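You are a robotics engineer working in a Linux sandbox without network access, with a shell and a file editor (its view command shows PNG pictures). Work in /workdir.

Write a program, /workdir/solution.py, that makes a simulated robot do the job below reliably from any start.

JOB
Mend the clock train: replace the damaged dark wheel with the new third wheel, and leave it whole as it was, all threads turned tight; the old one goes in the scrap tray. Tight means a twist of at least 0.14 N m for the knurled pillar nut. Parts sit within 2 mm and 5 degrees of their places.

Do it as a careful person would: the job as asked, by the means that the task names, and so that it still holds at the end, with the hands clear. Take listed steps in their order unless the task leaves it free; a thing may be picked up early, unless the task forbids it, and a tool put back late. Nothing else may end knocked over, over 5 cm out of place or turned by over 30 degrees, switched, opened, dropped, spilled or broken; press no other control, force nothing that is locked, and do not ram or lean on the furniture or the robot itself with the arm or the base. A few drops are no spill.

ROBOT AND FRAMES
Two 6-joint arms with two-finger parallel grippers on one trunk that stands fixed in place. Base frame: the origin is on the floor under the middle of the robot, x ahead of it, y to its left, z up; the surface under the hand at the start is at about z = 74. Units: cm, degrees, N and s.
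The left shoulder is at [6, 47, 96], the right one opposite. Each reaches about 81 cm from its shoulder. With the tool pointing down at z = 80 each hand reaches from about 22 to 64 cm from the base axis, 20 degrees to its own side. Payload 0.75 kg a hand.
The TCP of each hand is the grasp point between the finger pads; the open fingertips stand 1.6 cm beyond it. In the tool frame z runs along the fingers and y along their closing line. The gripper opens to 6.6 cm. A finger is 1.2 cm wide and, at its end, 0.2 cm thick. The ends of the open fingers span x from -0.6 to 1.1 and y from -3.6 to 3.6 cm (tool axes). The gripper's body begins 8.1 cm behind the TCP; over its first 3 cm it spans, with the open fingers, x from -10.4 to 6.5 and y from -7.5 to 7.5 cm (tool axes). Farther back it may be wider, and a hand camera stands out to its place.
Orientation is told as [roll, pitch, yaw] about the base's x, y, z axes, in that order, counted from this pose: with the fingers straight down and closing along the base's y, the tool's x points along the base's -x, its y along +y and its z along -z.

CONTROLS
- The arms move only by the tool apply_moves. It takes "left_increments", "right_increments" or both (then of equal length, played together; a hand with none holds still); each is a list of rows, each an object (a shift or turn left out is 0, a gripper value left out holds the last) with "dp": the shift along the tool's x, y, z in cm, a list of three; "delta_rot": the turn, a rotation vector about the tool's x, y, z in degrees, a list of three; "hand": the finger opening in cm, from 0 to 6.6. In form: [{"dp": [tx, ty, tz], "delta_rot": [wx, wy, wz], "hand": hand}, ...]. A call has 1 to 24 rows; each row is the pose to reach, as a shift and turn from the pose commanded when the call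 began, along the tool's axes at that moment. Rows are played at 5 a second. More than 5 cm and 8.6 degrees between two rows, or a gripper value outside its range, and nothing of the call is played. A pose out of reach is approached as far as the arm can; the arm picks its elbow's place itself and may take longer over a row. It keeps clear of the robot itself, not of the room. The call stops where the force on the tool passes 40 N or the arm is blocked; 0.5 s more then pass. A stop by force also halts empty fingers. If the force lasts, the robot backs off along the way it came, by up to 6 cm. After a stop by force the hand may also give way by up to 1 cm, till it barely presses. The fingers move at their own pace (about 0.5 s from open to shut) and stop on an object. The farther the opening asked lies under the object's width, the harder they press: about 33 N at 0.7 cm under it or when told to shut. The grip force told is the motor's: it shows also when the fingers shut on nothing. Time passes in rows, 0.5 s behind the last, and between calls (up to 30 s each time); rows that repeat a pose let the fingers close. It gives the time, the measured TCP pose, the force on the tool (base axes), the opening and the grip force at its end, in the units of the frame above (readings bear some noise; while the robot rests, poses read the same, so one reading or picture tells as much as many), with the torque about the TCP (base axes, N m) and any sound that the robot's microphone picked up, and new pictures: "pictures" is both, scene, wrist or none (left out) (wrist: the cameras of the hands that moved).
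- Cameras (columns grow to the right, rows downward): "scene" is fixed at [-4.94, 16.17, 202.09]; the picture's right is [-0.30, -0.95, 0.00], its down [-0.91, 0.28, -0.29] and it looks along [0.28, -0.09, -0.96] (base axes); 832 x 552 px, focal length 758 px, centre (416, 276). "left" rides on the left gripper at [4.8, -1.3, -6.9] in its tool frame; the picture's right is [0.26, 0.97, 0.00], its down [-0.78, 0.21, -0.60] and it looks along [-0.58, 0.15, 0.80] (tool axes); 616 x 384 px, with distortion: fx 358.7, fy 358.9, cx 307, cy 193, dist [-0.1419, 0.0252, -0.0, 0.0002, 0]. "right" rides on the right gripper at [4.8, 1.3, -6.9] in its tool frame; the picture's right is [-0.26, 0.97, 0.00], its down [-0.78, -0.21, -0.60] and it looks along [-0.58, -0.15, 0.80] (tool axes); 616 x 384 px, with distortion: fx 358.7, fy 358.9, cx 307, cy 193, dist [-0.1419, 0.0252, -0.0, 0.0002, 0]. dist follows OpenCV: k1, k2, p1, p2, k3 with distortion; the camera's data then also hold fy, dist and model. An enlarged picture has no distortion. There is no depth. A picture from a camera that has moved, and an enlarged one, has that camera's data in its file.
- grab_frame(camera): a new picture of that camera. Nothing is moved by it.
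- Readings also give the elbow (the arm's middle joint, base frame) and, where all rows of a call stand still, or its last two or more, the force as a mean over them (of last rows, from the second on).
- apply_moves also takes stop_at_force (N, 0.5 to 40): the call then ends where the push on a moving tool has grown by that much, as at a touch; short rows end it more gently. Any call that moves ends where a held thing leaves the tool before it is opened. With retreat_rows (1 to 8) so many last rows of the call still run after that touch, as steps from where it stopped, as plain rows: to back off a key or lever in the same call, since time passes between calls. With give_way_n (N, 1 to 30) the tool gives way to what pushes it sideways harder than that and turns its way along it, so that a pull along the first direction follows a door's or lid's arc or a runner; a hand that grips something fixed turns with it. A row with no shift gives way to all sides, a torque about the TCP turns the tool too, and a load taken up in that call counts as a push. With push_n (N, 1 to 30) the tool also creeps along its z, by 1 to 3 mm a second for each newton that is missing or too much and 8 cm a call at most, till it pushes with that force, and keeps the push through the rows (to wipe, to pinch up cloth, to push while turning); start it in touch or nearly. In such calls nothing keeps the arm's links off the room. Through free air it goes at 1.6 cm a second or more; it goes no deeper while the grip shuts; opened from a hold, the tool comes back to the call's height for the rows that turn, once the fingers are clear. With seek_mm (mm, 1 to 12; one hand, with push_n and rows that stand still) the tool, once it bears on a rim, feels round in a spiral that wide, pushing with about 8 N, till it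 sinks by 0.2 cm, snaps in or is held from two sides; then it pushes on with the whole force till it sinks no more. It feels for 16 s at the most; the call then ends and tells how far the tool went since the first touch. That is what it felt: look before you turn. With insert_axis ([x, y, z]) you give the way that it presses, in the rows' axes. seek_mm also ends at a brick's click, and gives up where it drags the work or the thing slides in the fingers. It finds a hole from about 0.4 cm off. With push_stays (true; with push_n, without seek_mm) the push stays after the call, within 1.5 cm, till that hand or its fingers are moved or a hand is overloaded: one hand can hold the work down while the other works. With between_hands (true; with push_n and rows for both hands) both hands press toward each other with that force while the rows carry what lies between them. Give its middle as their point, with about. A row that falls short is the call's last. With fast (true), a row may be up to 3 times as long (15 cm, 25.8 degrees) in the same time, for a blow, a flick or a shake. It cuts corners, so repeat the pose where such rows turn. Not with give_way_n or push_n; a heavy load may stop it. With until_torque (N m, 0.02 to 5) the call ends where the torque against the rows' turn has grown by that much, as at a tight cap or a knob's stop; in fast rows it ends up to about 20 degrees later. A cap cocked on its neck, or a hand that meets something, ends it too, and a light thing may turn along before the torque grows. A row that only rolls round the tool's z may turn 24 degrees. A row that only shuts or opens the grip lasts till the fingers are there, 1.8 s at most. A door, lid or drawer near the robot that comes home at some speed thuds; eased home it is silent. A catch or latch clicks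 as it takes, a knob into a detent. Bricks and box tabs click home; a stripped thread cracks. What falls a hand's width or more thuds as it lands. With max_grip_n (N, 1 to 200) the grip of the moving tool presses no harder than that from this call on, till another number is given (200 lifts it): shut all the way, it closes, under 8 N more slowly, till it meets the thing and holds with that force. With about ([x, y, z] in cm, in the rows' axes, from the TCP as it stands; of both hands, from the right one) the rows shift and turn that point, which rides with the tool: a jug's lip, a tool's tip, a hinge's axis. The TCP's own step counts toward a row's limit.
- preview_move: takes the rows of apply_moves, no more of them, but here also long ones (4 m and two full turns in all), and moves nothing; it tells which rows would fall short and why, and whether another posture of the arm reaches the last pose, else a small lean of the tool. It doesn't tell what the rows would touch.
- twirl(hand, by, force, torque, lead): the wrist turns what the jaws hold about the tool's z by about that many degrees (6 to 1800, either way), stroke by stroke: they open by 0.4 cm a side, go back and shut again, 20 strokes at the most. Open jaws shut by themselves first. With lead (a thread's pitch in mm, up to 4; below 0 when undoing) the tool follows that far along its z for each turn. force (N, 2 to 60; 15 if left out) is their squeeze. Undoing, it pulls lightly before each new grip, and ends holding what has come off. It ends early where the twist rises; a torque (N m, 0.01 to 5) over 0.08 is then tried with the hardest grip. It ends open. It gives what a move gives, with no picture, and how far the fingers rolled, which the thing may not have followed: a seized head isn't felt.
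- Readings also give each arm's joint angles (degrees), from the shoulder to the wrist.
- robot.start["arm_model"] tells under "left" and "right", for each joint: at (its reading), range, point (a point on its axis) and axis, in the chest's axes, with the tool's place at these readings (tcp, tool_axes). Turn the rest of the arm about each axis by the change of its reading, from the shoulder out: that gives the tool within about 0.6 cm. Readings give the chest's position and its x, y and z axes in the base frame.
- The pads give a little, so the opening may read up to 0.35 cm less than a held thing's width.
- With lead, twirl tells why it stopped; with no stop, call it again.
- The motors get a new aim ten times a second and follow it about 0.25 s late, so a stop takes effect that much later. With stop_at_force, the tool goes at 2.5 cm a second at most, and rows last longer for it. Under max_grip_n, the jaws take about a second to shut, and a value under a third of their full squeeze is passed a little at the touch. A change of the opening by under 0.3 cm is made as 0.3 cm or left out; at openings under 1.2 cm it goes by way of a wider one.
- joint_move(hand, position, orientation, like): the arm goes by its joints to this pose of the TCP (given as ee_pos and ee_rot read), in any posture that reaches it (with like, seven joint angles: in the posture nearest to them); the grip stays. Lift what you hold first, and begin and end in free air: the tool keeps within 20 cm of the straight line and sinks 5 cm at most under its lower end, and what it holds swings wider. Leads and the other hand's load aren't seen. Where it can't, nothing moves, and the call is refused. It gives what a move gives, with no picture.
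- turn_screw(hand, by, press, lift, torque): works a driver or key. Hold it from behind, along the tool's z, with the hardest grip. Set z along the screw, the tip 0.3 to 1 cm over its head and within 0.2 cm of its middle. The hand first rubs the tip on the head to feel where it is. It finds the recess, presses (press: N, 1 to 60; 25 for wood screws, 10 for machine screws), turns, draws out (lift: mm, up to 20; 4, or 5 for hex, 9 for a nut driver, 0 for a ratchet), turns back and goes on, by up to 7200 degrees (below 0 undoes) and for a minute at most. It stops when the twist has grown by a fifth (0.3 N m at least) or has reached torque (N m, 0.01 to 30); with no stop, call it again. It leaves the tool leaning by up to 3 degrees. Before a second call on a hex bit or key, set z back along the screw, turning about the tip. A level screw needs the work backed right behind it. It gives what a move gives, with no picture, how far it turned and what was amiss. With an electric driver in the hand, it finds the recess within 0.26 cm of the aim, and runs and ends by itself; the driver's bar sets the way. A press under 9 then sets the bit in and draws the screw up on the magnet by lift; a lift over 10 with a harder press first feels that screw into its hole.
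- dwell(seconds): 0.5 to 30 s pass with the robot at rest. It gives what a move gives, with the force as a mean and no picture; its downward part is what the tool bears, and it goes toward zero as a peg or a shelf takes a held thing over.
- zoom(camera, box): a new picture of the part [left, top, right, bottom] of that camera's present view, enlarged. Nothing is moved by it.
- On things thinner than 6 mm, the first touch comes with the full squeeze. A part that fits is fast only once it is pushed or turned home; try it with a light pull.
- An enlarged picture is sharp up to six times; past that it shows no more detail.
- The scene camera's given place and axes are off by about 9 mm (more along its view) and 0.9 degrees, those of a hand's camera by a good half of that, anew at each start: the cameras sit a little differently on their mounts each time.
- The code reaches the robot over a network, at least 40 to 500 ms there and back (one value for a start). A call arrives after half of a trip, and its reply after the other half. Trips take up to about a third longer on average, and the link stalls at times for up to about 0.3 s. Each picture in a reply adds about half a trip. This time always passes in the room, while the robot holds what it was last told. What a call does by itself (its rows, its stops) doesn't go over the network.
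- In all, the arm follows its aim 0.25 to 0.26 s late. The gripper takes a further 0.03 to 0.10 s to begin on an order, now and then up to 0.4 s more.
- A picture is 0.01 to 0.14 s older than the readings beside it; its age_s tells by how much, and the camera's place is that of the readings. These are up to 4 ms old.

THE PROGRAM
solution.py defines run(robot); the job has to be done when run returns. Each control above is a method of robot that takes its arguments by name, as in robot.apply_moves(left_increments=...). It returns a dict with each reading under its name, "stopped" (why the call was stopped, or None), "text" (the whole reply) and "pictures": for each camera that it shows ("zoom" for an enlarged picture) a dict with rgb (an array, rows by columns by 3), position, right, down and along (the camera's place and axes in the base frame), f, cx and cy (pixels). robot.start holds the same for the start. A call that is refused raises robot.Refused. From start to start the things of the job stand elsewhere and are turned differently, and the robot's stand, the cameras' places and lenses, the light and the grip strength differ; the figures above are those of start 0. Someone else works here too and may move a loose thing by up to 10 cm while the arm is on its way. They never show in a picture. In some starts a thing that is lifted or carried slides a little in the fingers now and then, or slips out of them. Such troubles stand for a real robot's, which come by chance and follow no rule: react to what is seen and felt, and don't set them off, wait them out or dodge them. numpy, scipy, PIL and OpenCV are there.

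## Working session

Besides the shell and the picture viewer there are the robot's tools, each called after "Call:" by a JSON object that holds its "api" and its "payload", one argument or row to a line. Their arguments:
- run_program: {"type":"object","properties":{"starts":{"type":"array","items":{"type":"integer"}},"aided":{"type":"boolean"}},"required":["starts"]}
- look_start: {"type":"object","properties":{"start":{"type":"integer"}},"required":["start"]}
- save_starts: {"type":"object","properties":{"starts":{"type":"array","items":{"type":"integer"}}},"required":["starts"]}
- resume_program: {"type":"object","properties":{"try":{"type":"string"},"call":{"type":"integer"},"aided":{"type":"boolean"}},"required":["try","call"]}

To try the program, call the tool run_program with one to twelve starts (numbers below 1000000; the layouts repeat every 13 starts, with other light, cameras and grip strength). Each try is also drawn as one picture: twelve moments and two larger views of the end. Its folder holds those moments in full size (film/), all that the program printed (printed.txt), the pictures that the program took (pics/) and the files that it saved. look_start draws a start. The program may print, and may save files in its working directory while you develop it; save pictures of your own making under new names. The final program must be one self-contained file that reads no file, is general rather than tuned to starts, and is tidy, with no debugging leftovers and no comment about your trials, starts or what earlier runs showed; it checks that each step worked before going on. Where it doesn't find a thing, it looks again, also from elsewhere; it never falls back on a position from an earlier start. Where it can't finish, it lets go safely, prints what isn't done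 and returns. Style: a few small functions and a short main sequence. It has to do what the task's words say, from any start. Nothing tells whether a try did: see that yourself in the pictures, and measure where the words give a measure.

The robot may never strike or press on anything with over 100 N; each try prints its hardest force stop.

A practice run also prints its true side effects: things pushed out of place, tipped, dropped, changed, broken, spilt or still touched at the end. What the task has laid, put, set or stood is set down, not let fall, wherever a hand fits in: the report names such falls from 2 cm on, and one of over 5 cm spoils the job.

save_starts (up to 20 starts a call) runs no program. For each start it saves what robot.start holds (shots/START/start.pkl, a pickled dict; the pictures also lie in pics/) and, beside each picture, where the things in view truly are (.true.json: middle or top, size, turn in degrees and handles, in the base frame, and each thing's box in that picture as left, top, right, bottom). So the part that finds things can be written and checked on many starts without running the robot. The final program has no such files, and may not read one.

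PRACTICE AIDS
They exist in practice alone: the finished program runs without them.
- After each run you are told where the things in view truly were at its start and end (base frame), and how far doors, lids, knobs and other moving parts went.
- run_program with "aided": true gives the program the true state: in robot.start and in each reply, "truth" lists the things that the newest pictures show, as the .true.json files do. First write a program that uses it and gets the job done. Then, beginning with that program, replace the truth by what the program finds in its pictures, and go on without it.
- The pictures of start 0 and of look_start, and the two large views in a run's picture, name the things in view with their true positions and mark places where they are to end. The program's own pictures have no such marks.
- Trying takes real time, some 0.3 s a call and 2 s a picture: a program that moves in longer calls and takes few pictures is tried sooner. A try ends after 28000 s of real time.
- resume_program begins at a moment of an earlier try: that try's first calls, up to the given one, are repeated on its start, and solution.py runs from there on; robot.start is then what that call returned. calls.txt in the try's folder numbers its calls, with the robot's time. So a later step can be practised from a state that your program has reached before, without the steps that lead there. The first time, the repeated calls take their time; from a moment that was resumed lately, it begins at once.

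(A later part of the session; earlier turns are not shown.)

```bash
cd /workdir; cat src/40_hand.py
```

```text
# ---------------------------------------------------------------- the arms

MOVING_JOINTS = [0, 1, 3, 4, 5, 6]
TRUNK_FRONT, TRUNK_TOP = 17.3, 86.


class Chain:
    """An arm's kinematics, from the model that the robot gives."""

    def __init__(self, start, side):
        model = start['arm_model'][side]
        chest = frame(np.array(start['chest axes']).T, start['chest position'])
        self.at, self.limits = (np.array(model[key], float)[MOVING_JOINTS] for key in ('at', 'range'))
        self.points = carry(chest, model['point'])[MOVING_JOINTS]
        self.axes = np.array([unit(chest[:3, :3] @ model['axis'][j]) for j in MOVING_JOINTS])
        self.tool = chest @ frame(Rotation.from_matrix(np.array(model['tool_axes']).T).as_matrix(), model['tcp'])
        self.shoulder = self.points[1]
        self.arm_length = sum(np.linalg.norm(self.points[b] - self.points[a]) for a, b in ((1, 2), (2, 4)))
        self.hand_length = np.linalg.norm(self.tool[:3, 3] - self.points[4])

    def forward(self, joints):
        """The tool's pose, and its change (as nudged takes it) for a degree of each joint."""
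        pose, points, axes = np.eye(4), [], []
        for point, axis, rotation in zip(self.points, self.axes, turn(self.axes * (joints - self.at)[:, None])):
            points.append(carry(pose, point))
            axes.append(pose[:3, :3] @ axis)
            pose = pose @ frame(rotation, point - rotation @ point)
        pose = pose @ self.tool
        return pose, np.c_[np.radians(np.cross(axes, pose[:3, 3] - points)), axes].T

    def slack(self, pose):
        """How much farther the arm could stretch toward the wrist's place."""
        wrist = pose[..., :3, 3] - self.hand_length * pose[..., :3, 2]
        return self.arm_length - np.linalg.norm(wrist - self.shoulder, axis=-1)

    def usual_joints(self, goal):
        """A first guess of the joint angles for a pose."""
        outward = bearing(goal[:3, 3] - self.hand_length * goal[:3, 2] - self.shoulder)
        sense = np.sign(self.axes[0, 2])
        return np.array([sense * outward, 25, 60, 0, 85, wrap(sense * (outward - yaw_of(goal)))])

    def solve(self, goal, joints):
        """Joint angles near the given ones that reach the goal, or None."""
        if self.slack(goal) < .02:
            return None
        joints = np.array(joints, float)
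        for _ in range(25):
            pose, slopes = self.forward(joints)
            miss = difference(goal, pose)
            if np.abs(miss).max() < 1e-3:
                joints[5] = wrap(joints[5])
                inside = np.all((joints > self.limits[:, 0] + 3) & (joints < self.limits[:, 1] - 3))
                return joints if inside else None
            step = np.linalg.solve(slopes.T @ slopes + 1e-7 * np.eye(6), slopes.T @ miss)
            joints += step * min(1, 25 / np.abs(step).max())
            joints[2] = max(joints[2], 3)
        return None


class Hand:
    """One arm with its gripper and camera.

    The readings are off, so their error is learnt from pictures of the movement: joint offsets, a shift
    of the base, and a rest that holds only near the last picture. The joints stick, so each is aimed beyond
    its goal by the lag that it has shown in that direction.
    """
    ERROR_SPREAD = np.r_[1.5, 1.5, 1.5, 3, 3, 3, 1.8, 1.8, .5, .07, .07, .07, .25, .25, .25]

    def __init__(self, robot, side):
        self.robot, self.side = robot, side
        self.chain = Chain(robot.start, side)
        self.error, self.error_doubt = np.zeros(15), np.diag(self.ERROR_SPREAD ** 2)
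        self.lag = np.array([[-.29, -1.8, -.85, -.1, -.08, -.25], [.29, -.45, -.15, .1, .08, .25]])
        self.take(robot.start)
        self.aim = None
        self.last_sight = self.reading
        self.mount = inverse(self.reading) @ View(robot.start['pictures'][side]).pose
        self.gains = np.ones(3)
        self.home = tool_pose(self.chain.shoulder + (38, 0, 13), 0, 0)
        self.part, self.hold = None, None

    def take(self, reply):
        value = {key[len(self.side) + 1:]: item for key, item in reply.items() if key.startswith(self.side + '_')}
        self.reply = reply
        self.reading = frame(Rotation.from_euler('xyz', value['ee_rot'], degrees=True).as_matrix() @ TOOL_DOWN,
                             value['ee_pos'])
        self.gap, self.squeeze = value['finger_gap'], value['grasp_force']
        self.force, self.torque = np.array(value['wrist_force']), np.array(value['ft_torque'])
        joints = np.array(value['joint angles'])[MOVING_JOINTS]
        finer = self.chain.solve(self.reading, joints)
        self.joints = joints if finer is None or np.abs(finer - joints).max() > 1 else finer

    def error_map(self, joints):
        return np.c_[self.chain.forward(joints)[1], np.eye(6)[:, :3], np.eye(6)]

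    @property
    def pose(self):
        """Where the tool truly is."""
        return nudged(self.reading, self.error_map(self.joints) @ self.error)

    def pose_at(self, joints):
        return nudged(self.chain.forward(joints)[0], self.error_map(joints) @ self.error)

    def clear_of_trunk(self, joints, gap):
        points = carry(self.chain.forward(joints)[0], np.vstack([finger_points(round(gap, 1)), GRIPPER_BODY]))
        return not np.any((points[:, 0] < TRUNK_FRONT) & (points[:, 2] < TRUNK_TOP))

    def lowest_points(self):
        """Points on the fingers and their load, in the tool's frame."""
        return np.vstack([finger_points(round(self.gap, 1))] + ([self.load.points] if self.part else []))

    @property
    def load(self):
        """The shape of the part that is held, in the tool's frame."""
        return self.part.shape(carry(inverse(self.hold), self.mount[:3, 3])).moved(self.hold)

    def joints_for(self, goal, near=None):
        """The joint readings at which the tool is truly at the goal, or None."""
        joints = self.chain.usual_joints(goal) if near is None else near
        for _ in range(3 if near is None else 2):
            if joints is not None:
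                joints = self.chain.solve(nudged(goal, -self.error_map(joints) @ self.error), joints)
        return joints

    def doubt_here(self):
        """Lets the local part of the error fade with the way gone since the last picture."""
        gone = difference(self.reading, self.last_sight)
        keep = np.r_[np.ones(9), np.full(6, .9 * np.exp(-np.linalg.norm(gone / [8, 8, 8, 30, 30, 30])))]
        self.error = self.error * keep
        self.error_doubt = self.error_doubt * np.outer(keep, keep) + np.diag((1 - keep ** 2) * self.ERROR_SPREAD ** 2)
        self.last_sight = self.reading
        slopes = self.error_map(self.joints)
        return slopes @ self.error_doubt @ slopes.T

    def learn(self, change, doubt):
        """Takes in that the tool was seen at nudged(self.pose, change)."""
        slopes = self.error_map(self.joints)
        gain = self.error_doubt @ slopes.T @ np.linalg.inv(slopes @ self.error_doubt @ slopes.T + doubt)
        self.error = self.error + gain @ change
        self.error_doubt = self.error_doubt - gain @ slopes @ self.error_doubt

    def jump(self, pose):
        """Goes to a pose as read, which makes the commanded pose known."""
        angles = Rotation.from_matrix(pose[:3, :3] @ TOOL_DOWN).as_euler('xyz', degrees=True)
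        like = np.insert(self.joints, 2, 0).tolist()
        self.take(self.robot.joint_move(hand=self.side, position=pose[:3, 3].tolist(), orientation=angles.tolist(),
                                        like=like))
        self.aim = self.chain.solve(pose, self.joints)

    def stay(self):
        """Makes the commanded pose known again, as one that leaves the joints where they are."""
        self.jump(self.chain.forward(self.joints + self.lag.mean(0))[0])

    def play(self, aims, gap=None, fast=False, **options):
        """Commands a row for each set of joint angles, more where the step is long; tells whether all were played."""
        rows, start = [], self.aim
        for aim in aims:
            count = self.rows_between(start, aim, *((13, 25.4) if fast else (4.6, 8.2)))
            rows += list(np.linspace(start, aim, count + 1)[1:])
            start = aim
        for first in range(0, len(rows), 24):
            back = inverse(self.chain.forward(self.aim)[0])
            steps = [back @ self.chain.forward(row)[0] for row in rows[first:first + 24]]
            increments = [{'dp': step[:3, 3].tolist(), 'delta_rot': turn_of(step[:3, :3]).tolist(),
                           **({} if gap is None else {'hand': float(gap)})} for step in steps]
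            self.take(self.robot.apply_moves(**{self.side + '_increments': increments}, fast=fast, **options))
            self.aim, stopped = rows[first:first + 24][-1], self.reply['stopped']
            if stopped or 'push_n' in options:
                self.stay()
            if self.part and gap is None and self.gap < self.part.width - .4:
                raise Lost(f'the {self.part.name} slipped out of the fingers')
            if stopped:
                return False
        return True

    def rows_between(self, start, end, shift, swing):
        """How many rows it takes from one set of joint angles to another, by at most so much a row."""
        poses = [self.chain.forward(q)[0] for q in np.linspace(start, end, int(np.abs(end - start).max() / 30) + 2)]
        steps = np.array([difference(b, a) for a, b in zip(poses, poses[1:])])
        size = max(np.linalg.norm(steps[:, :3], axis=1).max() / shift, np.linalg.norm(steps[:, 3:], axis=1).max() / swing)
        return max(1, int(np.ceil(size * len(steps) * (1 if len(steps) == 1 and size <= 1 else 1.06))))

    def aim_at(self, joints, before):
        """What to command to get from one set of joint angles to another."""
        return joints + self.lag.mean(0) + np.clip((joints - before) / .03, -1, 1) * (self.lag[1] - self.lag[0]) / 2

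    def note_lag(self, before, ways):
        """Learns from the joints that were to move in free air, each up (1) or down (-1)."""
        for j in np.flatnonzero(ways):
            edge = int(ways[j] > 0)
            change = self.aim[j] - self.joints[j] - self.lag[edge, j]
            if (self.joints[j] - before[j]) * ways[j] > .1 or change * ways[j] > 0 or j > 2:
                self.lag[edge, j] += .35 * np.clip(change, -.6, .6)
                self.lag[1 - edge, j] += (.35 if j > 2 else .15) * np.clip(change, -.6, .6)

    def aims_along(self, path, least=0.):
        """What to command for a path of joint angles; a joint that moves by less than least in all is left slack."""
        return [self.aim_at(b, np.where(np.ptp(path, axis=0) > least, a, b)) for a, b in zip(path, path[1:])]

    def follow(self, path, speed=4., free=True, **options):
        """Goes through a list of joint angles, by speed cm a row."""
        rows = [self.joints]
        for joints in path:
            count = self.rows_between(rows[-1], joints, speed, min(7.5, 4 * speed))
            rows += list(np.linspace(rows[-1], joints, count + 1)[1:])
        aims = self.aims_along(rows)
        done = self.play(aims + aims[-1:], **options)
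        if free and (not done or np.abs(self.joints - path[-1]).max() > 5):
            self.stay()
            raise Failed(f'the {self.side} arm was held up on its way')
        if free:
            last_leg = path[-1] - ([rows[0]] + list(path))[-2]
            self.note_lag(rows[0], np.sign(last_leg) * (np.abs(last_leg) > .3))
        return done

    def straight(self, start, goal, joints):
        """The joint angles along the straight way between two true poses, or None."""
        way, path = difference(goal, start), [joints]
        count = int(max(np.linalg.norm(way[:3]) / 3, np.linalg.norm(way[3:]) / 8)) + 1
        for share in np.arange(1, count + 1) / count:
            path.append(self.joints_for(nudged(start, way * share), path[-1]))
            if path[-1] is None:
                return None
        return path[1:]

    def line(self, goal, **options):
        """Goes straight to a true pose."""
        path = self.straight(self.pose, goal, self.joints)
        if path is None:
            raise Failed(f'a place is out of the {self.side} arm\'s reach')
        return self.follow(path, **options)

    def slopes_at(self, point):
        """How a point of the tool shifts, and how the tool turns, for a degree of each joint."""
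        pose, slopes = self.chain.forward(self.joints)
        slopes[:3] += np.radians(np.cross(slopes[3:].T, pose[:3, :3] @ point)).T
        return slopes

    def settle(self, goal, point=FINGERTIP, across=.07, height=.12, twist=1.5, tries=5):
        """Brings a point of the tool to its place in the goal pose; the wrist takes up what the arm cannot."""
        target = carry(goal, point)
        for _ in range(tries):
            pose = self.pose
            miss = np.r_[target - carry(pose, point), difference(goal, pose)[3:]]
            if np.linalg.norm(miss[:2]) < across and abs(miss[2]) < height and np.linalg.norm(miss[3:]) < twist:
                return True
            step = self.best_step(self.slopes_at(point), miss, np.r_[across / 3, across / 3, height, [twist / 2] * 3])
            before = self.joints
            if not self.play([self.aim_at(before + step, before)]):
                return False
            self.note_lag(before, np.sign(step))
        return False

    @staticmethod
    def best_step(slopes, miss, tolerance):
        """The joint step that best cancels a miss, leaving out the joints that would have too little to do."""
        least, used = np.array([.15, .15, .25, 0, 0, .3]), np.ones(6, bool)
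        while True:
            step = np.zeros(6)
            step[used] = np.linalg.lstsq(slopes[:, used] / tolerance[:, None], miss / tolerance, rcond=None)[0]
            idle = used & (np.abs(step) < least)
            if not idle.any():
                return step
            used[np.argmax(np.where(idle, 1 - np.abs(step) / (least + 1e-9), -1))] = False

    def relax(self):
        """Stops pressing on what the tool touches."""
        self.play([self.joints + self.lag.mean(0)])

    def grip(self, gap):
        self.play([self.aim] * 2, gap)

    def seize(self, part, grasp):
        """Notes that the fingers have shut on a part, which they were to take with a grasp."""
        slide = difference(inverse(self.pose) @ part.pose, inverse(grasp)) * [1, 0, 1, 0, 1, 0]
        self.part, self.hold = part, nudged(inverse(grasp), slide)

    def picture(self):
        view = View(self.robot.grab_frame(camera=self.side)['pictures'][self.side], self.gains)
        view.pose = self.pose @ self.mount
        return view

    def unhidden(self, view):
        """A picture of this hand less what the fingers and their load hide."""
        shape = fingers_shape(self.gap) + self.load if self.part else fingers_shape(self.gap)
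        return view.without(shape.moved(self.pose))

    def find_mount(self, latest):
        """Finds how the camera sits, from the open fingers in its first and its latest picture."""
        views = [View(self.robot.start['pictures'][self.side], self.gains), latest]
        shape, given = fingers_shape(self.gap), self.mount
        trials = []
        for depth in np.arange(-1.5, 1.6, .3):
            points = carry(inverse(shifted(given, given[:3, 2] * depth)), shape.points)
            for view in views:
                slide, score = best_slide(view, shape, view.pixels(points), 64, 3)
                trials.append((score, given[:3, 2] * depth - given[:3, :2] @ slide / view.f * points[0, 2]))
        terms = [(view, shape, lambda x: carry(inverse(nudged(given, x)), shape.points)) for view in views]
        fits = [Fit(terms, [.6] * 3 + [.35] * 3, np.r_[shift, 0, 0, 0], (16, 10, 5, 3, 3))
                for _, shift in sorted(trials, key=lambda trial: -trial[0])[:4]]
        best = max(fits, key=lambda fit: fit.support)
        if best.support > .6:
            self.mount = nudged(given, best.x)
        return best.support > .6

    def sight(self, view, shape):
        """Corrects the tool's place, and the view's, from a picture of a shape that stands in the room."""
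        spread = np.sqrt(np.diag(self.doubt_here())) + [.08, .08, .08, .3, .3, .3]
        pose, seen = self.pose, self.unhidden(view)
        terms = [(seen, shape, lambda x: carry(inverse(nudged(pose, x) @ self.mount), shape.points))]
        fits = [Fit(terms, spread, reaches=(8, 5, 3, 3))]
        lost = spread[3:].max() > 1.5
        if lost or fits[0].support < .5:
            for yaw in (-7, -3.5, 0, 3.5, 7) if lost else (0,):
                turned = swung(pose, shape.points.mean(0), UP * yaw)
                pixels = seen.pixels(terms[0][2](difference(turned, pose)))
                slide, _ = best_slide(seen, shape, pixels, 130 if lost else 40, 4)
                camera = turned @ self.mount
                swing = camera[:3, :2] @ np.degrees([slide[1], -slide[0]]) / view.f
                start = difference(swung(turned, camera[:3, 3], swing), pose)
                fits.append(Fit(terms, spread + [.2, .2, .2, .7, .7, .7], start, (20, 12, 8, 5, 3, 3)))
        fit = max(fits, key=lambda each: each.merit)
        if fit.support < (.55 if lost else .4) or fit.count < (120 if lost else 20):
            return False
        self.learn(fit.x, fit.doubt + np.diag([.01, .01, .01, .03, .03, .03]) ** 2)
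        view.pose = self.pose @ self.mount
        return True

    def gauge(self, view):
        """Measures how the held part sits between the pads; tells whether it was seen well enough."""
        seen = self.part.seen_in(self, view, self.pose @ self.hold)
        if seen is not None:
            self.hold = inverse(self.pose) @ seen
        return seen is not None

    def feel(self, point, place):
        """Corrects the tool's place from the fingers having shut on something fixed, midway between them."""
        self.doubt_here()
        across = np.r_[self.pose[:3, 1], 0, 0, 0]
        miss = (place - carry(self.pose, point)) @ across[:3]
        self.learn(miss * across, 1e3 * (np.eye(6) - np.outer(across, across)) + .06 ** 2 * np.eye(6))
```

```bash
cd /workdir; cat src/80_steps.py src/90_main.py
```

```text
# ---------------------------------------------------------------- taking and laying down

def approach(shop, hand, part, grasp):
    """Brings the open fingers over a part and looks; gives the grasp as it then is, or None to plan anew."""
    planned = part.pose @ grasp
    hover = shifted(planned, UP * HOVER)
    if part.fitted:
        shop.come_over(hand, part, hover, part.opening)
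        shop.look(hand)
        return grasp
    back, gap = shifted(hover, hover[:3, 2] * [-1, -1, 0] * part.step_back), part.opening + 2.5
    shop.travel(hand, back if shop.relief(part).allows(hand, back, gap) else hover, gap)
    seen = shop.spot(hand.unhidden(shop.look(hand)), part, part.middle(part.pose), 4)
    part.pose = shop.search(part) if seen is None else seen
    grasp = min((spun(spin) @ grasp for spin in part.spins), key=lambda g: np.abs(difference(part.pose @ g, planned)).sum())
    miss = difference(part.pose @ grasp, planned)
    near = seen is not None and np.linalg.norm(miss[:3]) < 3 and np.linalg.norm(miss[3:]) < 20
    return grasp if near and shop.relief(part, -.25).workable(hand, part.pose @ grasp, part, HOVER) else None


def close_on(hand, part, grasp):
    """Lowers the fingers round a part and shuts them; tells whether they have it."""
    goal = shifted(part.pose @ grasp, -UP * part.dig * part.fitted)
    hand.line(shifted(goal, UP * 2.5), speed=2, gap=part.opening)
    hand.line(goal, speed=1, free=False)
    hand.settle(goal, across=.12, height=.1, tries=3)
    if part.dig and not part.fitted:
        hand.line(shifted(goal, -UP * part.dig), speed=.2, free=False)
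    hand.grip(0)
    if abs(hand.gap - part.width + .07) > .25:
        hand.grip(part.opening)
        hand.line(shifted(goal, UP * HOVER))
        return False
    hand.seize(part, grasp)
    return True


def take(shop, hand, part, grasp):
    """Takes a part up from where it is; tells whether the hand has it."""
    grasp = approach(shop, hand, part, grasp)
    if grasp is None or not close_on(hand, part, grasp):
        return False
    if part.fitted and isinstance(part, Nut):
        unscrew(shop, hand, part)
    else:
        hand.line(shifted(hand.pose, UP * 1.5), speed=.5)
        shop.lift(hand, (part.lift if part.fitted else HOVER) - 1.5)
    part.fitted = False
    hand.gauge(shop.look(hand))
    return True


def sink(hand, goal, heights, push=3.):
    """Goes down toward a pose, height by height, till the tool bears on something; tells whether it did."""
    hand.line(shifted(goal, UP * heights[0]), speed=1, free=False)
    unloaded = hand.force[2]
    for height in heights[1:]:
        hand.line(shifted(goal, UP * height), speed=.3, free=False)
        if hand.force[2] - unloaded > push:
            return True
    return False


def let_go(shop, hand, part, pose, gap):
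    part.pose, hand.part = pose, None
    hand.relax()
    hand.grip(gap)
    shop.lift(hand, HOVER)


def place_is_free(shop, view, part, pose):
    """Whether a view shows the tray, or bare mat, where a part is to lie."""
    place, tray = part.middle(pose), shop.tray
    if tray.holds(place):
        return refine(shop.masked(view, tray), tray.shape, tray.pose, tray.pose, [.3] * 3 + [1] * 3).support > .75
    return view.share(carry(spun(bearing(pose[:3, 0]), (*place[:2], TABLE)), part.footprint), 'mat') > .85


def lay(shop, hand, holds):
    """Sets the held part down on the mat, for one of the holds to take it again; without any, in the tray."""
    part = hand.part
    for last_try in (False, False, True):
        pose, grasp = last_move(shop, hand, holds)
        shop.travel(hand, shifted(pose @ grasp, UP * HOVER))
        if place_is_free(shop, hand.unhidden(shop.look(hand)), part, pose) or last_try:
            break
        shop.review([shop.tray] + shop.loose_parts())
    sink(hand, pose @ grasp, np.r_[.7, .15:-.9:-.25])
    let_go(shop, hand, part, shop.grounded(part, pose, UP), max(part.opening, 3))
    seen = shop.spot(hand.unhidden(shop.look(hand)), part, part.middle(part.pose), 4)
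    part.pose = part.pose if seen is None else seen


def bring(shop, part, next_holds):
    """Lays a part on the mat so that one of the next holds can take it; without any, in the tray."""
    for _ in range(5):
        hand, grasp = first_move(shop, part, (fitting_holds if part.fitted else all_holds)(shop, part), next_holds)
        if take(shop, hand, part, grasp):
            return lay(shop, hand, next_holds)
    raise Failed(f'the {part.name} could not be picked up')


def fetch(shop, part):
    """Takes a loose part in a hold in which it can be fitted, if need be after laying it elsewhere; gives the hand."""
    holds = fitting_holds(shop, part)
    for _ in range(7):
        options = (option for spare in SPARES[1:] for option in grasps(shop.relief(part, spare), part, part.pose, holds, part.spins))
        hold, grasp = next(options, (None, None))
        if hold is None:
            bring(shop, part, holds)
        elif take(shop, hold[1], part, grasp):
            return hold[1]
    raise Failed(f'the {part.name} could not be picked up')


# ---------------------------------------------------------------- fitting

PECKS = [(0, 0), (0, 0), (.12, 0), (-.12, 0), (0, .12), (0, -.12), (.22, .1), (-.22, -.1), (.22, -.1), (-.22, .1)]


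def line_up(shop, hand, seat, across):
    """Brings the held part just over a seat, after a last look; gives the tool's pose with the part on it."""
    part = hand.part
    hand.line(shifted(seat, UP * (part.entry + .7)) @ inverse(hand.hold), speed=1.5)
    hand.gauge(shop.look(hand))
    goal = seat @ inverse(hand.hold)
    hand.settle(shifted(goal, UP * (part.entry + .45)), hand.hold[:3, 3], across, height=.2, twist=part.twist)
    return goal


def peck(shop, hand, seat):
    """Sinks the held part toward a seat; gives how high over the seat it comes to bear."""
    sink(hand, line_up(shop, hand, seat, .05), np.arange(hand.part.entry + .2, -.25, -.22), 4)
    return (hand.pose @ hand.hold - seat)[2, 3]


def find_holes(shop, hand, seat):
    """Lowers the held wheel or bridge, here and there, till it goes in; tells whether it did.

    The camera tells little of how far off the part is. The first touch beside the hole makes up for that.
    """
    part = hand.part
    ways = np.array([heading(yaw_of(hand.pose) + quarter) for quarter in (0, 90)])
    for count, offset in enumerate(PECKS):
        rise = peck(shop, hand, shifted(seat, offset @ ways))
        if rise < .3:
            return True
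        if count == 0 and abs(rise - part.entry) < .35:
            sight_line = hand.pose[:3, :3] @ (hand.hold - hand.mount)[:3, 3]
            seat = shifted(seat, sight_line * (rise - part.entry) / sight_line[2])
        hand.line(shifted(hand.pose, UP * (part.entry + .5 - rise)), speed=.5, free=False)
    return False


def find_stud(shop, hand, seat):
    """Feels the held nut onto its stud; tells whether it seems to sit there. The arm yields outward as it presses."""
    nut, inward = hand.part, unit((hand.chain.shoulder - seat[:3, 3]) * [1, 1, 0])
    goal = line_up(shop, hand, shifted(seat, .15 * inward), .08)
    hand.line(shifted(goal, UP * (nut.entry + .1)), speed=.3, free=False)
    hand.play([hand.aim] * 2, push_n=5, seek_mm=4, insert_axis=(-hand.reading[2, :3]).tolist())
    miss = (hand.pose @ hand.hold - seat)[:3, 3]
    return np.linalg.norm(miss[:2]) < .55 and -.35 < miss[2] < nut.entry


def insert(shop, hand):
    """Lowers the held part till it is in its hole or on its studs, and keeps hold of it; tells whether it went in."""
    part = hand.part
    goal = next(seat_poses(shop.relief(part, -.25), hand, part, hand.hold), (None, None))[1]
    if goal is None:
        return False
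    seat, aside = goal @ hand.hold, part.sidestep * shop.movement.pose[:3, 0]
    shop.come_over(hand, part, shifted(goal, aside + UP * part.lift))
    hand.gauge(shop.look(hand))
    hand.line(shifted(seat, aside + UP * (part.entry + 1.2)) @ inverse(hand.hold), speed=1.5)
    if (find_stud if isinstance(part, Nut) else find_holes)(shop, hand, seat):
        return True
    shop.lift(hand, part.lift - (hand.pose @ hand.hold - seat)[2, 3])
    return False


def fit(shop, part):
    """Fetches a loose part and puts it in its place; a nut is turned tight."""
    for _ in range(3):
        hand = fetch(shop, part)
        if insert(shop, hand) and (not isinstance(part, Nut) or screw_on(shop, hand, part)):
            let_go(shop, hand, part, part.seat, part.opening)
            part.fitted = True
            return
        lay(shop, hand, fitting_holds(shop, part))
    raise Failed(f'the {part.name} does not go into its place')


# ---------------------------------------------------------------- threads

class Wrench:
    """A hand that turns a nut on its stud, stroke by stroke. rise is how high the nut stands over its seat."""
    PITCH, THREAD_TURNS, EASY_GRIP = .1, 6, 1.7

    def __init__(self, shop, hand, nut, rise):
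        self.hand, self.nut, self.rise, self.turns = hand, nut, rise, 0
        self.lean = min(nut.leans, key=lambda lean: abs(lean - angle(hand.pose[:3, 2], -UP)))
        self.ends = sweep(shop.relief(nut), hand, nut, self.lean)
        hand.part = None

    @property
    def spin(self):
        return self.ends[0] + (yaw_of(inverse(self.nut.seat) @ self.hand.pose) - self.ends[0] + 15) % 360 - 15

    def pose(self, spin, rise):
        return shifted(self.nut.seat @ self.nut.grasp(spin, self.lean), UP * rise)

    def height(self):
        """How far the pads stand over where they hold a seated nut."""
        return carry(self.hand.pose - self.pose(0, 0), FINGERTIP)[2]

    def swing(self, spin, gap, first_rise, last_rise, pace=None, **options):
        """Sets the fingers to a gap and swings to a spin, from one height to another; tells whether it got there."""
        hand, count = self.hand, int(abs(spin - self.spin) / (pace or (17 if self.lean else 23))) + 2
        path = [hand.joints]
        for station in np.linspace((self.spin, first_rise), (spin, last_rise), count)[1:]:
            path.append(hand.joints_for(self.pose(*station), path[-1]))
            if path[-1] is None:
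                raise Failed(f'the {self.nut.name} is out of reach')
        aims = hand.aims_along(path, 1.5)
        return hand.play([hand.aim] + aims + aims[-1:], gap, fast=True, **options)

    def go_back(self, spin):
        """Swings the open fingers to a spin, and learns from where they come to rest."""
        hand, goal = self.hand, self.pose(spin, self.rise)
        self.swing(spin, self.nut.opening, self.rise, self.rise)
        hand.lag += .5 * np.clip(hand.joints_for(goal, hand.joints) - hand.joints, -.6, .6)
        hand.settle(goal, across=.2, height=.2, twist=3, tries=2)

    def stroke(self, spin, gap=0, press=0., **options):
        """Grips the nut and turns it to a spin, following its thread; tells whether it got there.

        The pads may roll off a nut that resists. They then open round it again.
        """
        start, rise = self.spin, self.rise - press
        done = self.swing(spin, gap, rise, rise + (spin - start) / 360 * self.PITCH, **options)
        self.turns += abs(self.spin - start) / 360
        self.rise = np.clip(self.rise + (self.spin - start) / 360 * self.PITCH, 0, self.nut.landing)
        if self.grips():
            self.hand.feel(FINGERTIP, self.nut.seat[:3, 3] + UP * (self.rise + self.nut.half_height))
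        elif done:
            raise Lost(f'the {self.nut.name} is not between the fingers')
        else:
            self.go_back(start)
        return done

    def grips(self):
        return abs(self.hand.gap - self.nut.width) < .4

    def comes_off(self):
        """Pulls at the gripped nut. If that lifts it off its stud, it is in the hand from then on."""
        hand, nut, start, height = self.hand, self.nut, self.hand.pose, self.height()
        for pull in (.8, 1.4, 2):
            hand.line(shifted(start, UP * pull), speed=.7, free=False)
            if self.height() - height > .5:
                nut.pose = shifted(nut.seat, UP * (nut.landing + self.height() - height))
                hand.seize(nut, nut.grasp(self.spin, self.lean))
                return True
            if hand.force[2] < -9:
                break
        hand.line(start, free=False)
        return False

    def run_down(self):
        """Turns the nut down with an easy grip till it meets the bridge."""
        for _ in range(int(9 * 360 / np.ptp(self.ends))):
            self.go_back(self.ends[1])
            free = self.stroke(self.ends[0], self.EASY_GRIP, until_torque=.1)
            if self.turns > self.THREAD_TURNS + (1.5 if free else -.5):
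                return

    def tighten(self, twist):
        """Turns on slowly with the full grip; tells whether the twist came up so far before the pads slipped."""
        self.go_back(min(self.spin + 40, self.ends[1]))
        return not self.stroke(self.spin - 40, pace=2.5, until_torque=twist) and self.grips()


def unscrew(shop, hand, nut):
    """Undoes the gripped nut till a pull lifts it off its stud, and keeps hold of it."""
    wrench = Wrench(shop, hand, nut, 0)
    hand.feel(FINGERTIP, nut.middle(nut.seat))
    if wrench.ends[1] - wrench.spin > 120:
        wrench.stroke(wrench.spin + 80)
    while wrench.turns < 12:
        wrench.stroke(wrench.ends[1])
        if wrench.turns > wrench.THREAD_TURNS - .1 and wrench.grips() and wrench.comes_off():
            return
        wrench.go_back(wrench.ends[0])
    raise Failed(f'the {nut.name} does not come off')


def screw_on(shop, hand, nut):
    """Turns the nut, which rests on its stud, down and tight. If its thread does not take, it stays in the hand."""
    wrench = Wrench(shop, hand, nut, nut.landing)
    press = nut.landing - wrench.height() + .2
    wrench.stroke(min(wrench.spin + 30, wrench.ends[1]), press=press)
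    wrench.stroke(wrench.ends[0], press=press)
    if wrench.grips() and wrench.comes_off():
        return False
    for twist in [np.clip(.009 * hand.squeeze, .17, .24)] + [.15] * 4:
        wrench.run_down()
        if wrench.tighten(twist):
            return True
    print(f'The {nut.name} is turned as far as the pads hold, but its twist is not confirmed.')
    return True


# ---------------------------------------------------------------- the job

def list_parts(shop):
    """The nuts, the bridge, the escape wheel and the damaged wheel in the order in which they come out; the new wheel."""
    movement = shop.movement
    shop.parts = [Nut(f'{end} pillar nut', x, movement, (x, 0, NUT_SEAT)) for end, x in zip(('first', 'second'), PILLARS)]
    shop.parts += [Bridge('train bridge', 'bridge', movement, (0, 0, BRIDGE_SEAT)), Wheel('escape wheel', 'escape', movement),
                   Wheel('damaged wheel', 'third', movement, 'dark'), Wheel('new wheel', 'third', movement)]
    new = shop.parts[-1]
    new.fitted, new.pose = False, None
    new.pose = shop.search(new)
    return shop.parts


def take_out(shop, part):
    bring(shop, part, fitting_holds(shop, part))


def scrap(shop, part):
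    """Lays a part in the tray and looks whether it is there."""
    for _ in range(3):
        bring(shop, part, [])
        shop.review([shop.tray, part])
        if shop.tray.holds(part.middle(part.pose)):
            return
    raise Failed(f'the {part.name} does not stay in the tray')


def back_off(shop):
    """Opens the hand that is at work, and lifts it clear."""
    hand = shop.busy
    hand.part = None
    hand.grip(max(hand.gap + 1, 2) if hand.gap < 3 else hand.gap)
    hand.line(shop.raised(hand, hand.pose, 86), speed=1.5, free=False)


def persist(shop, step, part):
    """Does a step; where the part slips away, finds it again and begins anew."""
    for _ in range(3):
        try:
            return step(shop, part)
        except Lost as trouble:
            print(f'Trying again: {trouble}.')
            back_off(shop)
            part.fitted = False
            try:
                part.pose = shop.search(part)
            except Failed:
                part.fitted, part.pose = True, part.seat
    raise Failed(f'the {part.name} keeps slipping away')


def leave_off(shop):
    """Lays down what is held, and takes the hand out of the way."""
    hand = shop.busy
    if hand and hand.part:
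        hand.line(shop.raised(hand, hand.pose, 86), speed=1.5, free=False)
        lay(shop, hand, all_holds(shop, hand.part))
    elif hand:
        back_off(shop)
    shop.park()


def run(robot):
    shop, undone = Workshop(robot), ['find the parts and mend the train']
    try:
        shop.survey()
        first_nut, second_nut, bridge, escape, damaged, new = list_parts(shop)
        steps = [(take_out, part) for part in (first_nut, second_nut, bridge, escape)] + [(scrap, damaged)]
        steps += [(fit, part) for part in (new, escape, bridge, second_nut, first_nut)]
        undone = [f'{step.__name__.replace("_", " ")} the {part.name}' for step, part in steps]
        for step, part in steps:
            persist(shop, step, part)
            undone.pop(0)
        shop.park()
    except (Failed, robot.Refused) as trouble:
        print(f'Stopped: {trouble}. Not done: {", ".join(undone) or "park the hand"}.')
        with contextlib.suppress(Failed, robot.Refused):
            leave_off(shop)
```

```bash
cd /workdir; cat src/50_bench.py src/70_plan.py
```

```text
# ---------------------------------------------------------------- the things and the table

class Thing:
    """Something on the table: it has a shape, the rests in which it may lie, and a pose once it is found."""
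    rests, pose, half_height, wobble, feet, least_edges = (np.eye(4),), None, 0, (1, 1, 8), np.zeros((1, 3)), 50

    def guesses(self, place):
        """The ways in which it may lie at a place."""
        return [spun(azimuth, (*place[:2], TABLE)) @ rest for rest in self.rests for azimuth in self.azimuths]

    def middle(self, pose):
        return carry(pose, UP * self.half_height)

    def tallies(self, view, pose):
        """Whether a view bears out a pose in which its outline fits."""
        return True

    @property
    def bulk(self):
        """The room that it takes up."""
        return self.shape(UP * 50).moved(self.pose)


class Movement(Thing):
    name, azimuths = 'movement', range(0, 180, 8)

    def __init__(self):
        self.fitted = {'third', 'escape', 'bridge', *PILLARS}

    def shape(self, eye):
        return movement_shape(self.fitted)


class Tray(Thing):
    name, azimuths, floor = 'scrap tray', range(0, 180, 15), .4

    def shape(self, eye):
        return Shape([('red', slab(5.5, 6.5, .4, 0, 2.4))])

    def holds(self, place):
        return np.all(np.abs(carry(inverse(self.pose), place)[:2]) < (5, 6))

    @property
    def bulk(self):
        walls = [slab(.3, 6.5, .1, 0, 2.4) + (side * 5.2, 0, 0) for side in (-1, 1)]
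        walls += [slab(5.5, .3, .1, 0, 2.4) + (0, side * 6.2, 0) for side in (-1, 1)]
        return Shape([('red', solid) for solid in walls + [slab(5.5, 6.5, .4, 0, self.floor)]]).moved(self.pose)


class Part(Thing):
    """A part of the movement, with the ways to hold it. A grasp is the tool's pose in the part's frame.

    Held at one of its leans, the part can be fitted; the other holds only serve to move it. It meets its hole
    or stud at the height entry over its seat, and is clear of all at the height lift. The fingers dig so much
    deeper than the grasp, if nothing is in their way.
    """
    spins = seat_spins = range(0, 360, 15)
    other_holds, twist, sidestep, dig, step_back = (), 1.5, 0, 0, 5

    def __init__(self, name, key, movement, place):
        self.name, self.key = name, key
        self.pose = self.seat = movement.pose @ frame(position=place)
        self.fitted = True

    def grasp(self, spin, lean, height=None):
        point = self.pad_point(lean)
        corner = np.array([.5, FINGERTIP[2] - point[2], 0]) @ heading(90 - abs(lean))
        return tool_pose(UP * (height or self.lowest_hold + corner), spin, lean, point)

    def pad_point(self, lean):
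        return FINGERTIP

    def tipping(self, grasp):
        """How it is turned from its usual rest as it is set down with a grasp."""
        return np.eye(4)

    def blindness(self, poses):
        """How badly the camera would make the part out over its seat, from each of the tool poses."""
        return 0

    def seen_in(self, hand, view, pose):
        """Its pose, which is about the given one, as the camera of the hand that holds it shows it; or None."""
        view = view.without(fingers_shape(hand.gap).moved(hand.pose))
        return between_pads(view, self.shape, pose, hand.pose, (0, -10, 10))


class Nut(Part):
    """It drops over its stud to the height landing, where the thread begins."""
    shape = staticmethod(nut_shape)
    width, opening, lowest_hold, half_height, least_edges = 2.16, 3.3, .3, .7, 20
    entry, landing, lift, leans, azimuths = STUD_TOP - NUT_SEAT, .6, 3., (0, 15, 23, 30, 37), (0,)
    footprint = circle(1.7, 0)

    def seen_in(self, hand, view, pose):
        """Only its top shows well, which tells the line of sight but neither the distance nor a tilt."""
        colour, middle = view.colour(carry(pose, circle(.68, 1.4))), carry(pose, UP * 1.4)
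        top = Shape([(colour, circle(1, 1.4)), ('no ' + colour, circle(.32, 1.4))]).moved(pose)
        slide, score = best_slide(view, top, view.project(top.points), 25, 1)
        eye = view.pose[:3, 3]
        seen = eye + unit(view.ray(view.project(middle) + slide)) * np.linalg.norm(middle - eye)
        return shifted(pose, seen - middle) if score > .2 else None


class Bridge(Part):
    width, opening, lowest_hold, half_height = 2., 3.4, .05, .2
    entry, lift, leans, azimuths = STUD_TOP - BRIDGE_SEAT, 4.5, (0, 12, 24), range(0, 360, 6)
    spins, seat_spins, twist, dig = (0, 180), (0,), .5, .4
    footprint = np.vstack([lattice((-9.7, -1, 0), (9.7, 1, 0)), lattice((-1, -1.8, 0), (1, 1.8, 0))])

    def shape(self, eye):
        return bridge_shape() + Shape([('no bright', circle(.17, .4, x)) for x in ARBORS.values()])

    def tallies(self, view, pose):
        """Its long edges fit anywhere along it, so the hole of each jewel in view has to be dark."""
        return max(view.share(carry(pose, circle(.06, .4, x)), 'bright') for x in ARBORS.values()) < .5

    def seen_in(self, hand, view, pose):
        """Its edges are lost against the brass behind it, but its jewels always show between the fingers."""
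        return between_pads(view, jewels_shape, pose, hand.pose, (0, -4, 4, -8, 8, -13, 13, -18, 18))


class Wheel(Part):
    width, opening, half_height, wobble, sidestep, step_back, least_edges = .6, 1.6, 3.3, (10, 10, 10), .2, 0, 62
    entry, lift, leans, azimuths = PLATE_TOP - WHEEL_SEAT, 8., (27, 34, 20), range(0, 360, 10)
    other_holds = [(lean, None) for lean in (-27, -45, -60, 45, 60)] + [(way * lean, 1.5) for lean in (88, 105, 120) for way in (-1, 1)]
    footprint = np.vstack([lattice((-3, -.8, 0), (3, .8, 0)), lattice((-1, -2.5, 0), (1.8, 2.5, 0))])

    def __init__(self, name, key, movement, material='brass'):
        super().__init__(name, key, movement, (ARBORS[key], 0, WHEEL_SEAT))
        radius, low, high = DISCS[key]
        self.material, self.lowest_hold = material, high + .5
        self.feet = np.vstack([circle(.15, 0), cylinder(radius, low, high), UP * 6.6])
        self.rests = [self.lying(tilt, height) for tilt, height in (
            (np.degrees(np.arctan2(low, radius - .15)), .13), (np.degrees(np.arctan2(6.6 - high, -radius)), None),
            (30, .1), (45, .1))]

    @staticmethod
    def lying(tilt, height):
        """The wheel tipped over by so much, with its middle over the origin; on its top pivot without a height."""
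        axis = turn([0, tilt, 0])[:, 2]
        return frame(turn([0, tilt, 0]), (-3.3 * axis[0], 0, -6.6 * axis[2] if height is None else height))

    def shape(self, eye):
        return wheel_shape(self.key, self.material, eye)

    def pad_point(self, lean):
        """The more the arbor crosses the pads, the farther back it has to lie."""
        return FINGERTIP - UP * max(56 - abs(90 - abs(lean)), 0) / 100

    def tipping(self, grasp):
        """Held from beyond its lower end, it is set on its rim, and tips into its rest by itself."""
        radius, low, _ = DISCS[self.key]
        return swung(np.eye(4), np.array([radius, 0, low]), (0, 20 * (grasp[2, 2] > .1), 0))

    def blindness(self, poses):
        """Seen along the train, it has brass behind it."""
        return 1.5 * (poses[:, :3, 1] @ self.seat[:3, 1]) ** 4


class Bench:
    """The table as the scene camera shows it, in square cells: the mat, and how high the leaflets may stand."""
    CELL, CORNER, SIZE = .25, np.array([0, -70]), (380, 560)

    def __init__(self, view, movement):
        self.places = np.dstack(np.mgrid[:self.SIZE[0], :self.SIZE[1]]) * self.CELL + self.CORNER
        pixels = view.project(np.dstack([self.places, np.full(self.SIZE, TABLE)]))
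        colours, seen = sample(view.rgb, pixels), sample(view.valid, pixels)
        mat, paper = (likeness(colours, name) * seen > .5 for name in ('mat', 'paper'))
        offsets, away = self.places - movement[:2, 3], movement[:2, 1] * np.sign(movement[:2, 1] @ movement[:2, 3])
        self.mat = self.closed(mat, 3)
        self.leaflets = self.slopes(self.closed(paper & (offsets @ away > 6), 5), offsets)

    @staticmethod
    def closed(mask, size):
        return cv2.morphologyEx(mask.astype(np.uint8), cv2.MORPH_CLOSE, np.ones((size, size), np.uint8))

    def slopes(self, paper, offsets):
        """Each large sheet of paper is taken for a leaflet that rises steeply from its edge nearest the movement."""
        heights = np.zeros(self.SIZE)
        for contour in cv2.findContours(paper, cv2.RETR_EXTERNAL, cv2.CHAIN_APPROX_SIMPLE)[0]:
            if cv2.contourArea(contour) * self.CELL ** 2 > 150:
                inside = self.closed(cv2.fillPoly(np.zeros_like(paper), [contour], 1), 41) > 0
                nearest = offsets[inside][np.linalg.norm(offsets[inside], axis=1).argmin()]
                heights[inside] = np.clip(2.9 * (offsets[inside] - nearest) @ unit(nearest), 1, 28)
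        return heights

    def cells(self, points):
        return np.clip((points[..., :2] - self.CORNER) / self.CELL + .5, 0, np.array(self.SIZE) - 1).astype(int)

    def read(self, layer, points):
        cells = self.cells(points)
        return layer[cells[..., 0], cells[..., 1]]

    def widened(self, layer, by):
        return cv2.dilate(layer, np.ones((2 * round(by / self.CELL) + 1,) * 2, np.uint8))


class Relief:
    """The bench with the known shapes on it, as the gripper has to keep clear of it, with so much to spare.

    room is how far the free mat reaches round each cell. The fingers keep over the known heights, and the
    gripper's body over the rough ones, which allow for clutter wherever there is no mat.
    """
    CLUTTER = 3.

    def __init__(self, bench, shapes, spare):
        self.bench, self.spare, tops = bench, spare, np.zeros(bench.SIZE, np.float32)
        solids = [corners for shape in shapes for _, corners in shape.solids]
        for corners in sorted(solids, key=lambda corners: corners[:, 2].max()):
            paint(tops, bench.cells(corners)[:, ::-1], 0, corners[:, 2].max() - TABLE)
        self.room = cv2.distanceTransform(bench.mat * (tops == 0), cv2.DIST_L2, 5) * bench.CELL
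        tops = np.maximum(tops, bench.leaflets)
        tops[bench.places[..., 0] < TRUNK_FRONT - 1] = TRUNK_TOP - TABLE
        self.known = bench.widened(tops, .25 + spare)
        self.rough = bench.widened(np.maximum(tops, self.CLUTTER * (self.room == 0)), 1 + spare)

    def height_over(self, layer, points):
        return np.min(points[..., 2] - self.bench.read(layer, points), -1) - TABLE

    def clears(self, poses, gap, margin=-.1):
        """Whether the gripper keeps over what is under it, at a pose or at each of several."""
        fingers = self.height_over(self.known, carry(poses, finger_points(round(gap, 1))))
        return np.minimum(fingers, self.height_over(self.rough, carry(poses, GRIPPER_BODY)) - .9 - self.spare) > margin

    def allows(self, hand, pose, gap, margin=-.1, bend=17):
        """Whether a hand can take a pose with its elbow and wrist bent, and clear of the things and the robot."""
        joints = hand.joints_for(pose) if self.clears(pose, gap, margin) else None
        return joints is not None and joints[2] > bend + 4 * self.spare and joints[4] > 12 and hand.clear_of_trunk(joints, gap)

    def workable(self, hand, pose, part, rise):
        """Whether a hand can come down on a part from so high."""
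        return self.allows(hand, pose, part.opening) and self.allows(hand, shifted(pose, UP * rise), part.opening, bend=14)

    def passable(self, hand, start, end):
        """Whether the way between two sets of joint angles leads through free air."""
        points = np.vstack([hand.lowest_points(), GRIPPER_BODY])
        return all(self.height_over(self.rough, carry(hand.pose_at(joints), points)) > 1.2
                   and hand.clear_of_trunk(joints, hand.gap) for joints in np.linspace(start, end, 25)[1:-1])


# ---------------------------------------------------------------- planning
# A hold is (its effort, hand, lean, height): one way to have a part in the fingers, whatever the spin.

HOVER, SPARES = 4., (1.25, .5, 0)


def effort(hand, poses):
    """How awkward a tool pose, or each of several, is for an arm; infinite out of its reach."""
    slack = hand.chain.slack(poses)
    twist = wrap(bearing(poses[..., :3, 1].T) - 90 - bearing((poses[..., :3, 3] - hand.chain.shoulder).T))
    lean, roll = np.degrees([np.arccos(-poses[..., 2, 2].clip(-1, 1)), np.arcsin(np.abs(poses[..., 2, 1]).clip(0, 1))])
    return np.where(slack > .5, lean / 40 + (twist / 110) ** 2 + roll / 15 + np.maximum(0, 4 - slack) / 3, np.inf)


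def sweep(relief, hand, nut, lean):
    """The first and the last spin of the widest stroke that a hand can give a nut on its stud."""
    outward = bearing(carry(inverse(nut.seat), hand.chain.shoulder)) + 180
    runs = [[outward]]
    for spin in outward + np.arange(-160, 161, 10):
        if relief.workable(hand, nut.seat @ nut.grasp(spin, lean), nut, 2.2):
            runs[-1].append(spin)
        else:
            runs.append([spin + 10])
    widest = max(runs, key=len)
    return widest[min(1, len(widest) - 1)], widest[-1]


def seat_poses(relief, hand, part, hold):
    """The tool poses that put a held part on its seat, each with its effort, the easiest first."""
    poses = np.array([part.seat @ spun(spin) @ inverse(hold) for spin in part.seat_spins])
    efforts = effort(hand, poses) + part.blindness(poses)
    for index in np.argsort(efforts):
        if efforts[index] < np.inf and relief.workable(hand, poses[index], part, part.lift):
            yield efforts[index], poses[index]


def fitting_holds(shop, part):
    """The holds in which a part can be taken from its seat or put on it."""
    holds, relief = [], shop.relief(part)
    for hand in shop.hands:
        for rank, lean in enumerate(part.leans):
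            if isinstance(part, Nut):
                first, last = sweep(relief, hand, part, lean)
                midway = effort(hand, part.seat @ part.grasp((first + last) / 2, lean))
                efforts = [600 / (last - first) + lean / 25 + midway] if last - first > 55 else []
            else:
                efforts = [next(seat_poses(relief, hand, part, inverse(part.grasp(spin, lean))), [np.inf])[0] + rank / 2
                           for spin in part.spins[:2]]
            holds += [(min(efforts), hand, lean, None)] if min(efforts, default=np.inf) < np.inf else []
    if not holds:
        raise Failed(f'the seat of the {part.name} is out of reach')
    return sorted(holds, key=lambda hold: hold[0])


def all_holds(shop, part):
    ways = [(lean, None) for lean in part.leans] + list(part.other_holds)
    return [(0, hand, *way) for hand in shop.hands for way in ways]


def grasps(relief, part, pose, holds, spins):
    """Each hold and grasp with which a part can be taken from a pose, the easiest first."""
    options = [(hold, part.grasp(spin, *hold[2:])) for hold in holds for spin in spins]
    efforts = [hold[0] + effort(hold[1], pose @ grasp) for hold, grasp in options]
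    for index in np.argsort(efforts):
        hold, grasp = options[index]
        if efforts[index] < np.inf and relief.workable(hold[1], pose @ grasp, part, part.lift if pose is part.seat else HOVER):
            yield hold, grasp


def lying_poses(shop, relief, part, in_tray):
    """All poses in which a part could be laid in the tray, or on free mat; and the drawbacks of each."""
    bench, poses, drawbacks = shop.bench, [], []
    free = np.insert(bench.places[::6, ::6][relief.room[::6, ::6] > 1], 2, TABLE, axis=1)
    places = carry(shop.tray.pose, [UP * shop.tray.floor]) if in_tray else free
    for azimuth in bearing(shop.movement.pose[:3, 0]) + np.arange(0, 360, 15):
        room = bench.read(relief.room, places[:, None] + carry(spun(azimuth), part.footprint)).min(1) + in_tray
        poses += [spun(azimuth, place) @ part.rests[0] for place in places[room > .6]]
        drawbacks += list((1 / room.clip(.6, 4) + np.linalg.norm(places - part.seat[:3, 3], axis=1) / 20)[room > .6])
    return np.reshape(poses, (-1, 4, 4)), np.array(drawbacks)


def resting_pose(shop, hand, part, grasp, holds, spare):
    """Where a hand best lays a part: on the mat, for one of the holds to take it again; without any, in the tray."""
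    relief = shop.relief(part, spare)
    lying, drawbacks = lying_poses(shop, relief, part, not holds)
    takers = [(extra, other, lying @ part.grasp(half, *way)) for extra, other, *way in holds for half in (0, 180)]
    later = np.array([extra + effort(other, poses) for extra, other, poses in takers] or [0 * drawbacks])
    poses = np.concatenate([lying @ part.tipping(grasp) @ spun(half - yaw_of(grasp)) for half in (0, 180)])
    poses[:, 2, 3] += np.clip(TABLE - carry(poses @ grasp, finger_points(part.opening)[:60])[..., 2].min(1), 0, 1.7)
    efforts = effort(hand, poses @ grasp) + np.tile(drawbacks + later.min(0), 2)
    order = np.argsort(efforts)[:np.isfinite(efforts).sum()]
    for batch in np.array_split(order, len(order) // 200 + 1):
        batch = batch[relief.clears(poses[batch] @ grasp, part.opening)]
        places = batch % max(len(lying), 1)
        clear = [relief.clears(taken[places], part.opening) & (cost[places] < later.min(0)[places] + 1.5)
                 for (_, _, taken), cost in zip(takers, later)]
        for index in batch[np.any(clear, 0)][:20] if holds else batch:
            if relief.workable(hand, poses[index] @ grasp, part, HOVER) and (
                    not holds or any(grasps(relief, part, lying[index % len(lying)], holds, (0, 180)))):
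                return poses[index]
    return None


def first_move(shop, part, holds, next_holds):
    """A hand and grasp, of the holds, with which a part can be taken and then laid for the next holds."""
    for spare in SPARES:
        useless = []
        for hold, grasp in grasps(shop.relief(part, 0 if part.fitted else min(spare, .5)), part, part.pose, holds, part.spins):
            if hold not in useless and resting_pose(shop, hold[1], part, grasp, next_holds, spare) is not None:
                return hold[1], grasp
            useless.append(hold)
    raise Failed(f'the {part.name} cannot be taken from where it is')


def last_move(shop, hand, holds):
    """The pose in which a hand is to lay its part, and the grasp; at a pinch it is laid askew, or for any hold."""
    part, grasp = hand.part, inverse(hand.hold)
    options = [(grasp, holds, spare) for spare in SPARES]
    options += [(grasp @ swung(np.eye(4), FINGERTIP, (0, tilt, 0)), holds, 0) for tilt in (5, -5, 10, -10)]
    for grasp, takers, spare in options + [(grasp, all_holds(shop, part), 0)]:
        pose = resting_pose(shop, hand, part, grasp, takers, spare)
        if pose is not None:
            return pose, grasp
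    raise Failed(f'there is no place to lay the {part.name}')
```

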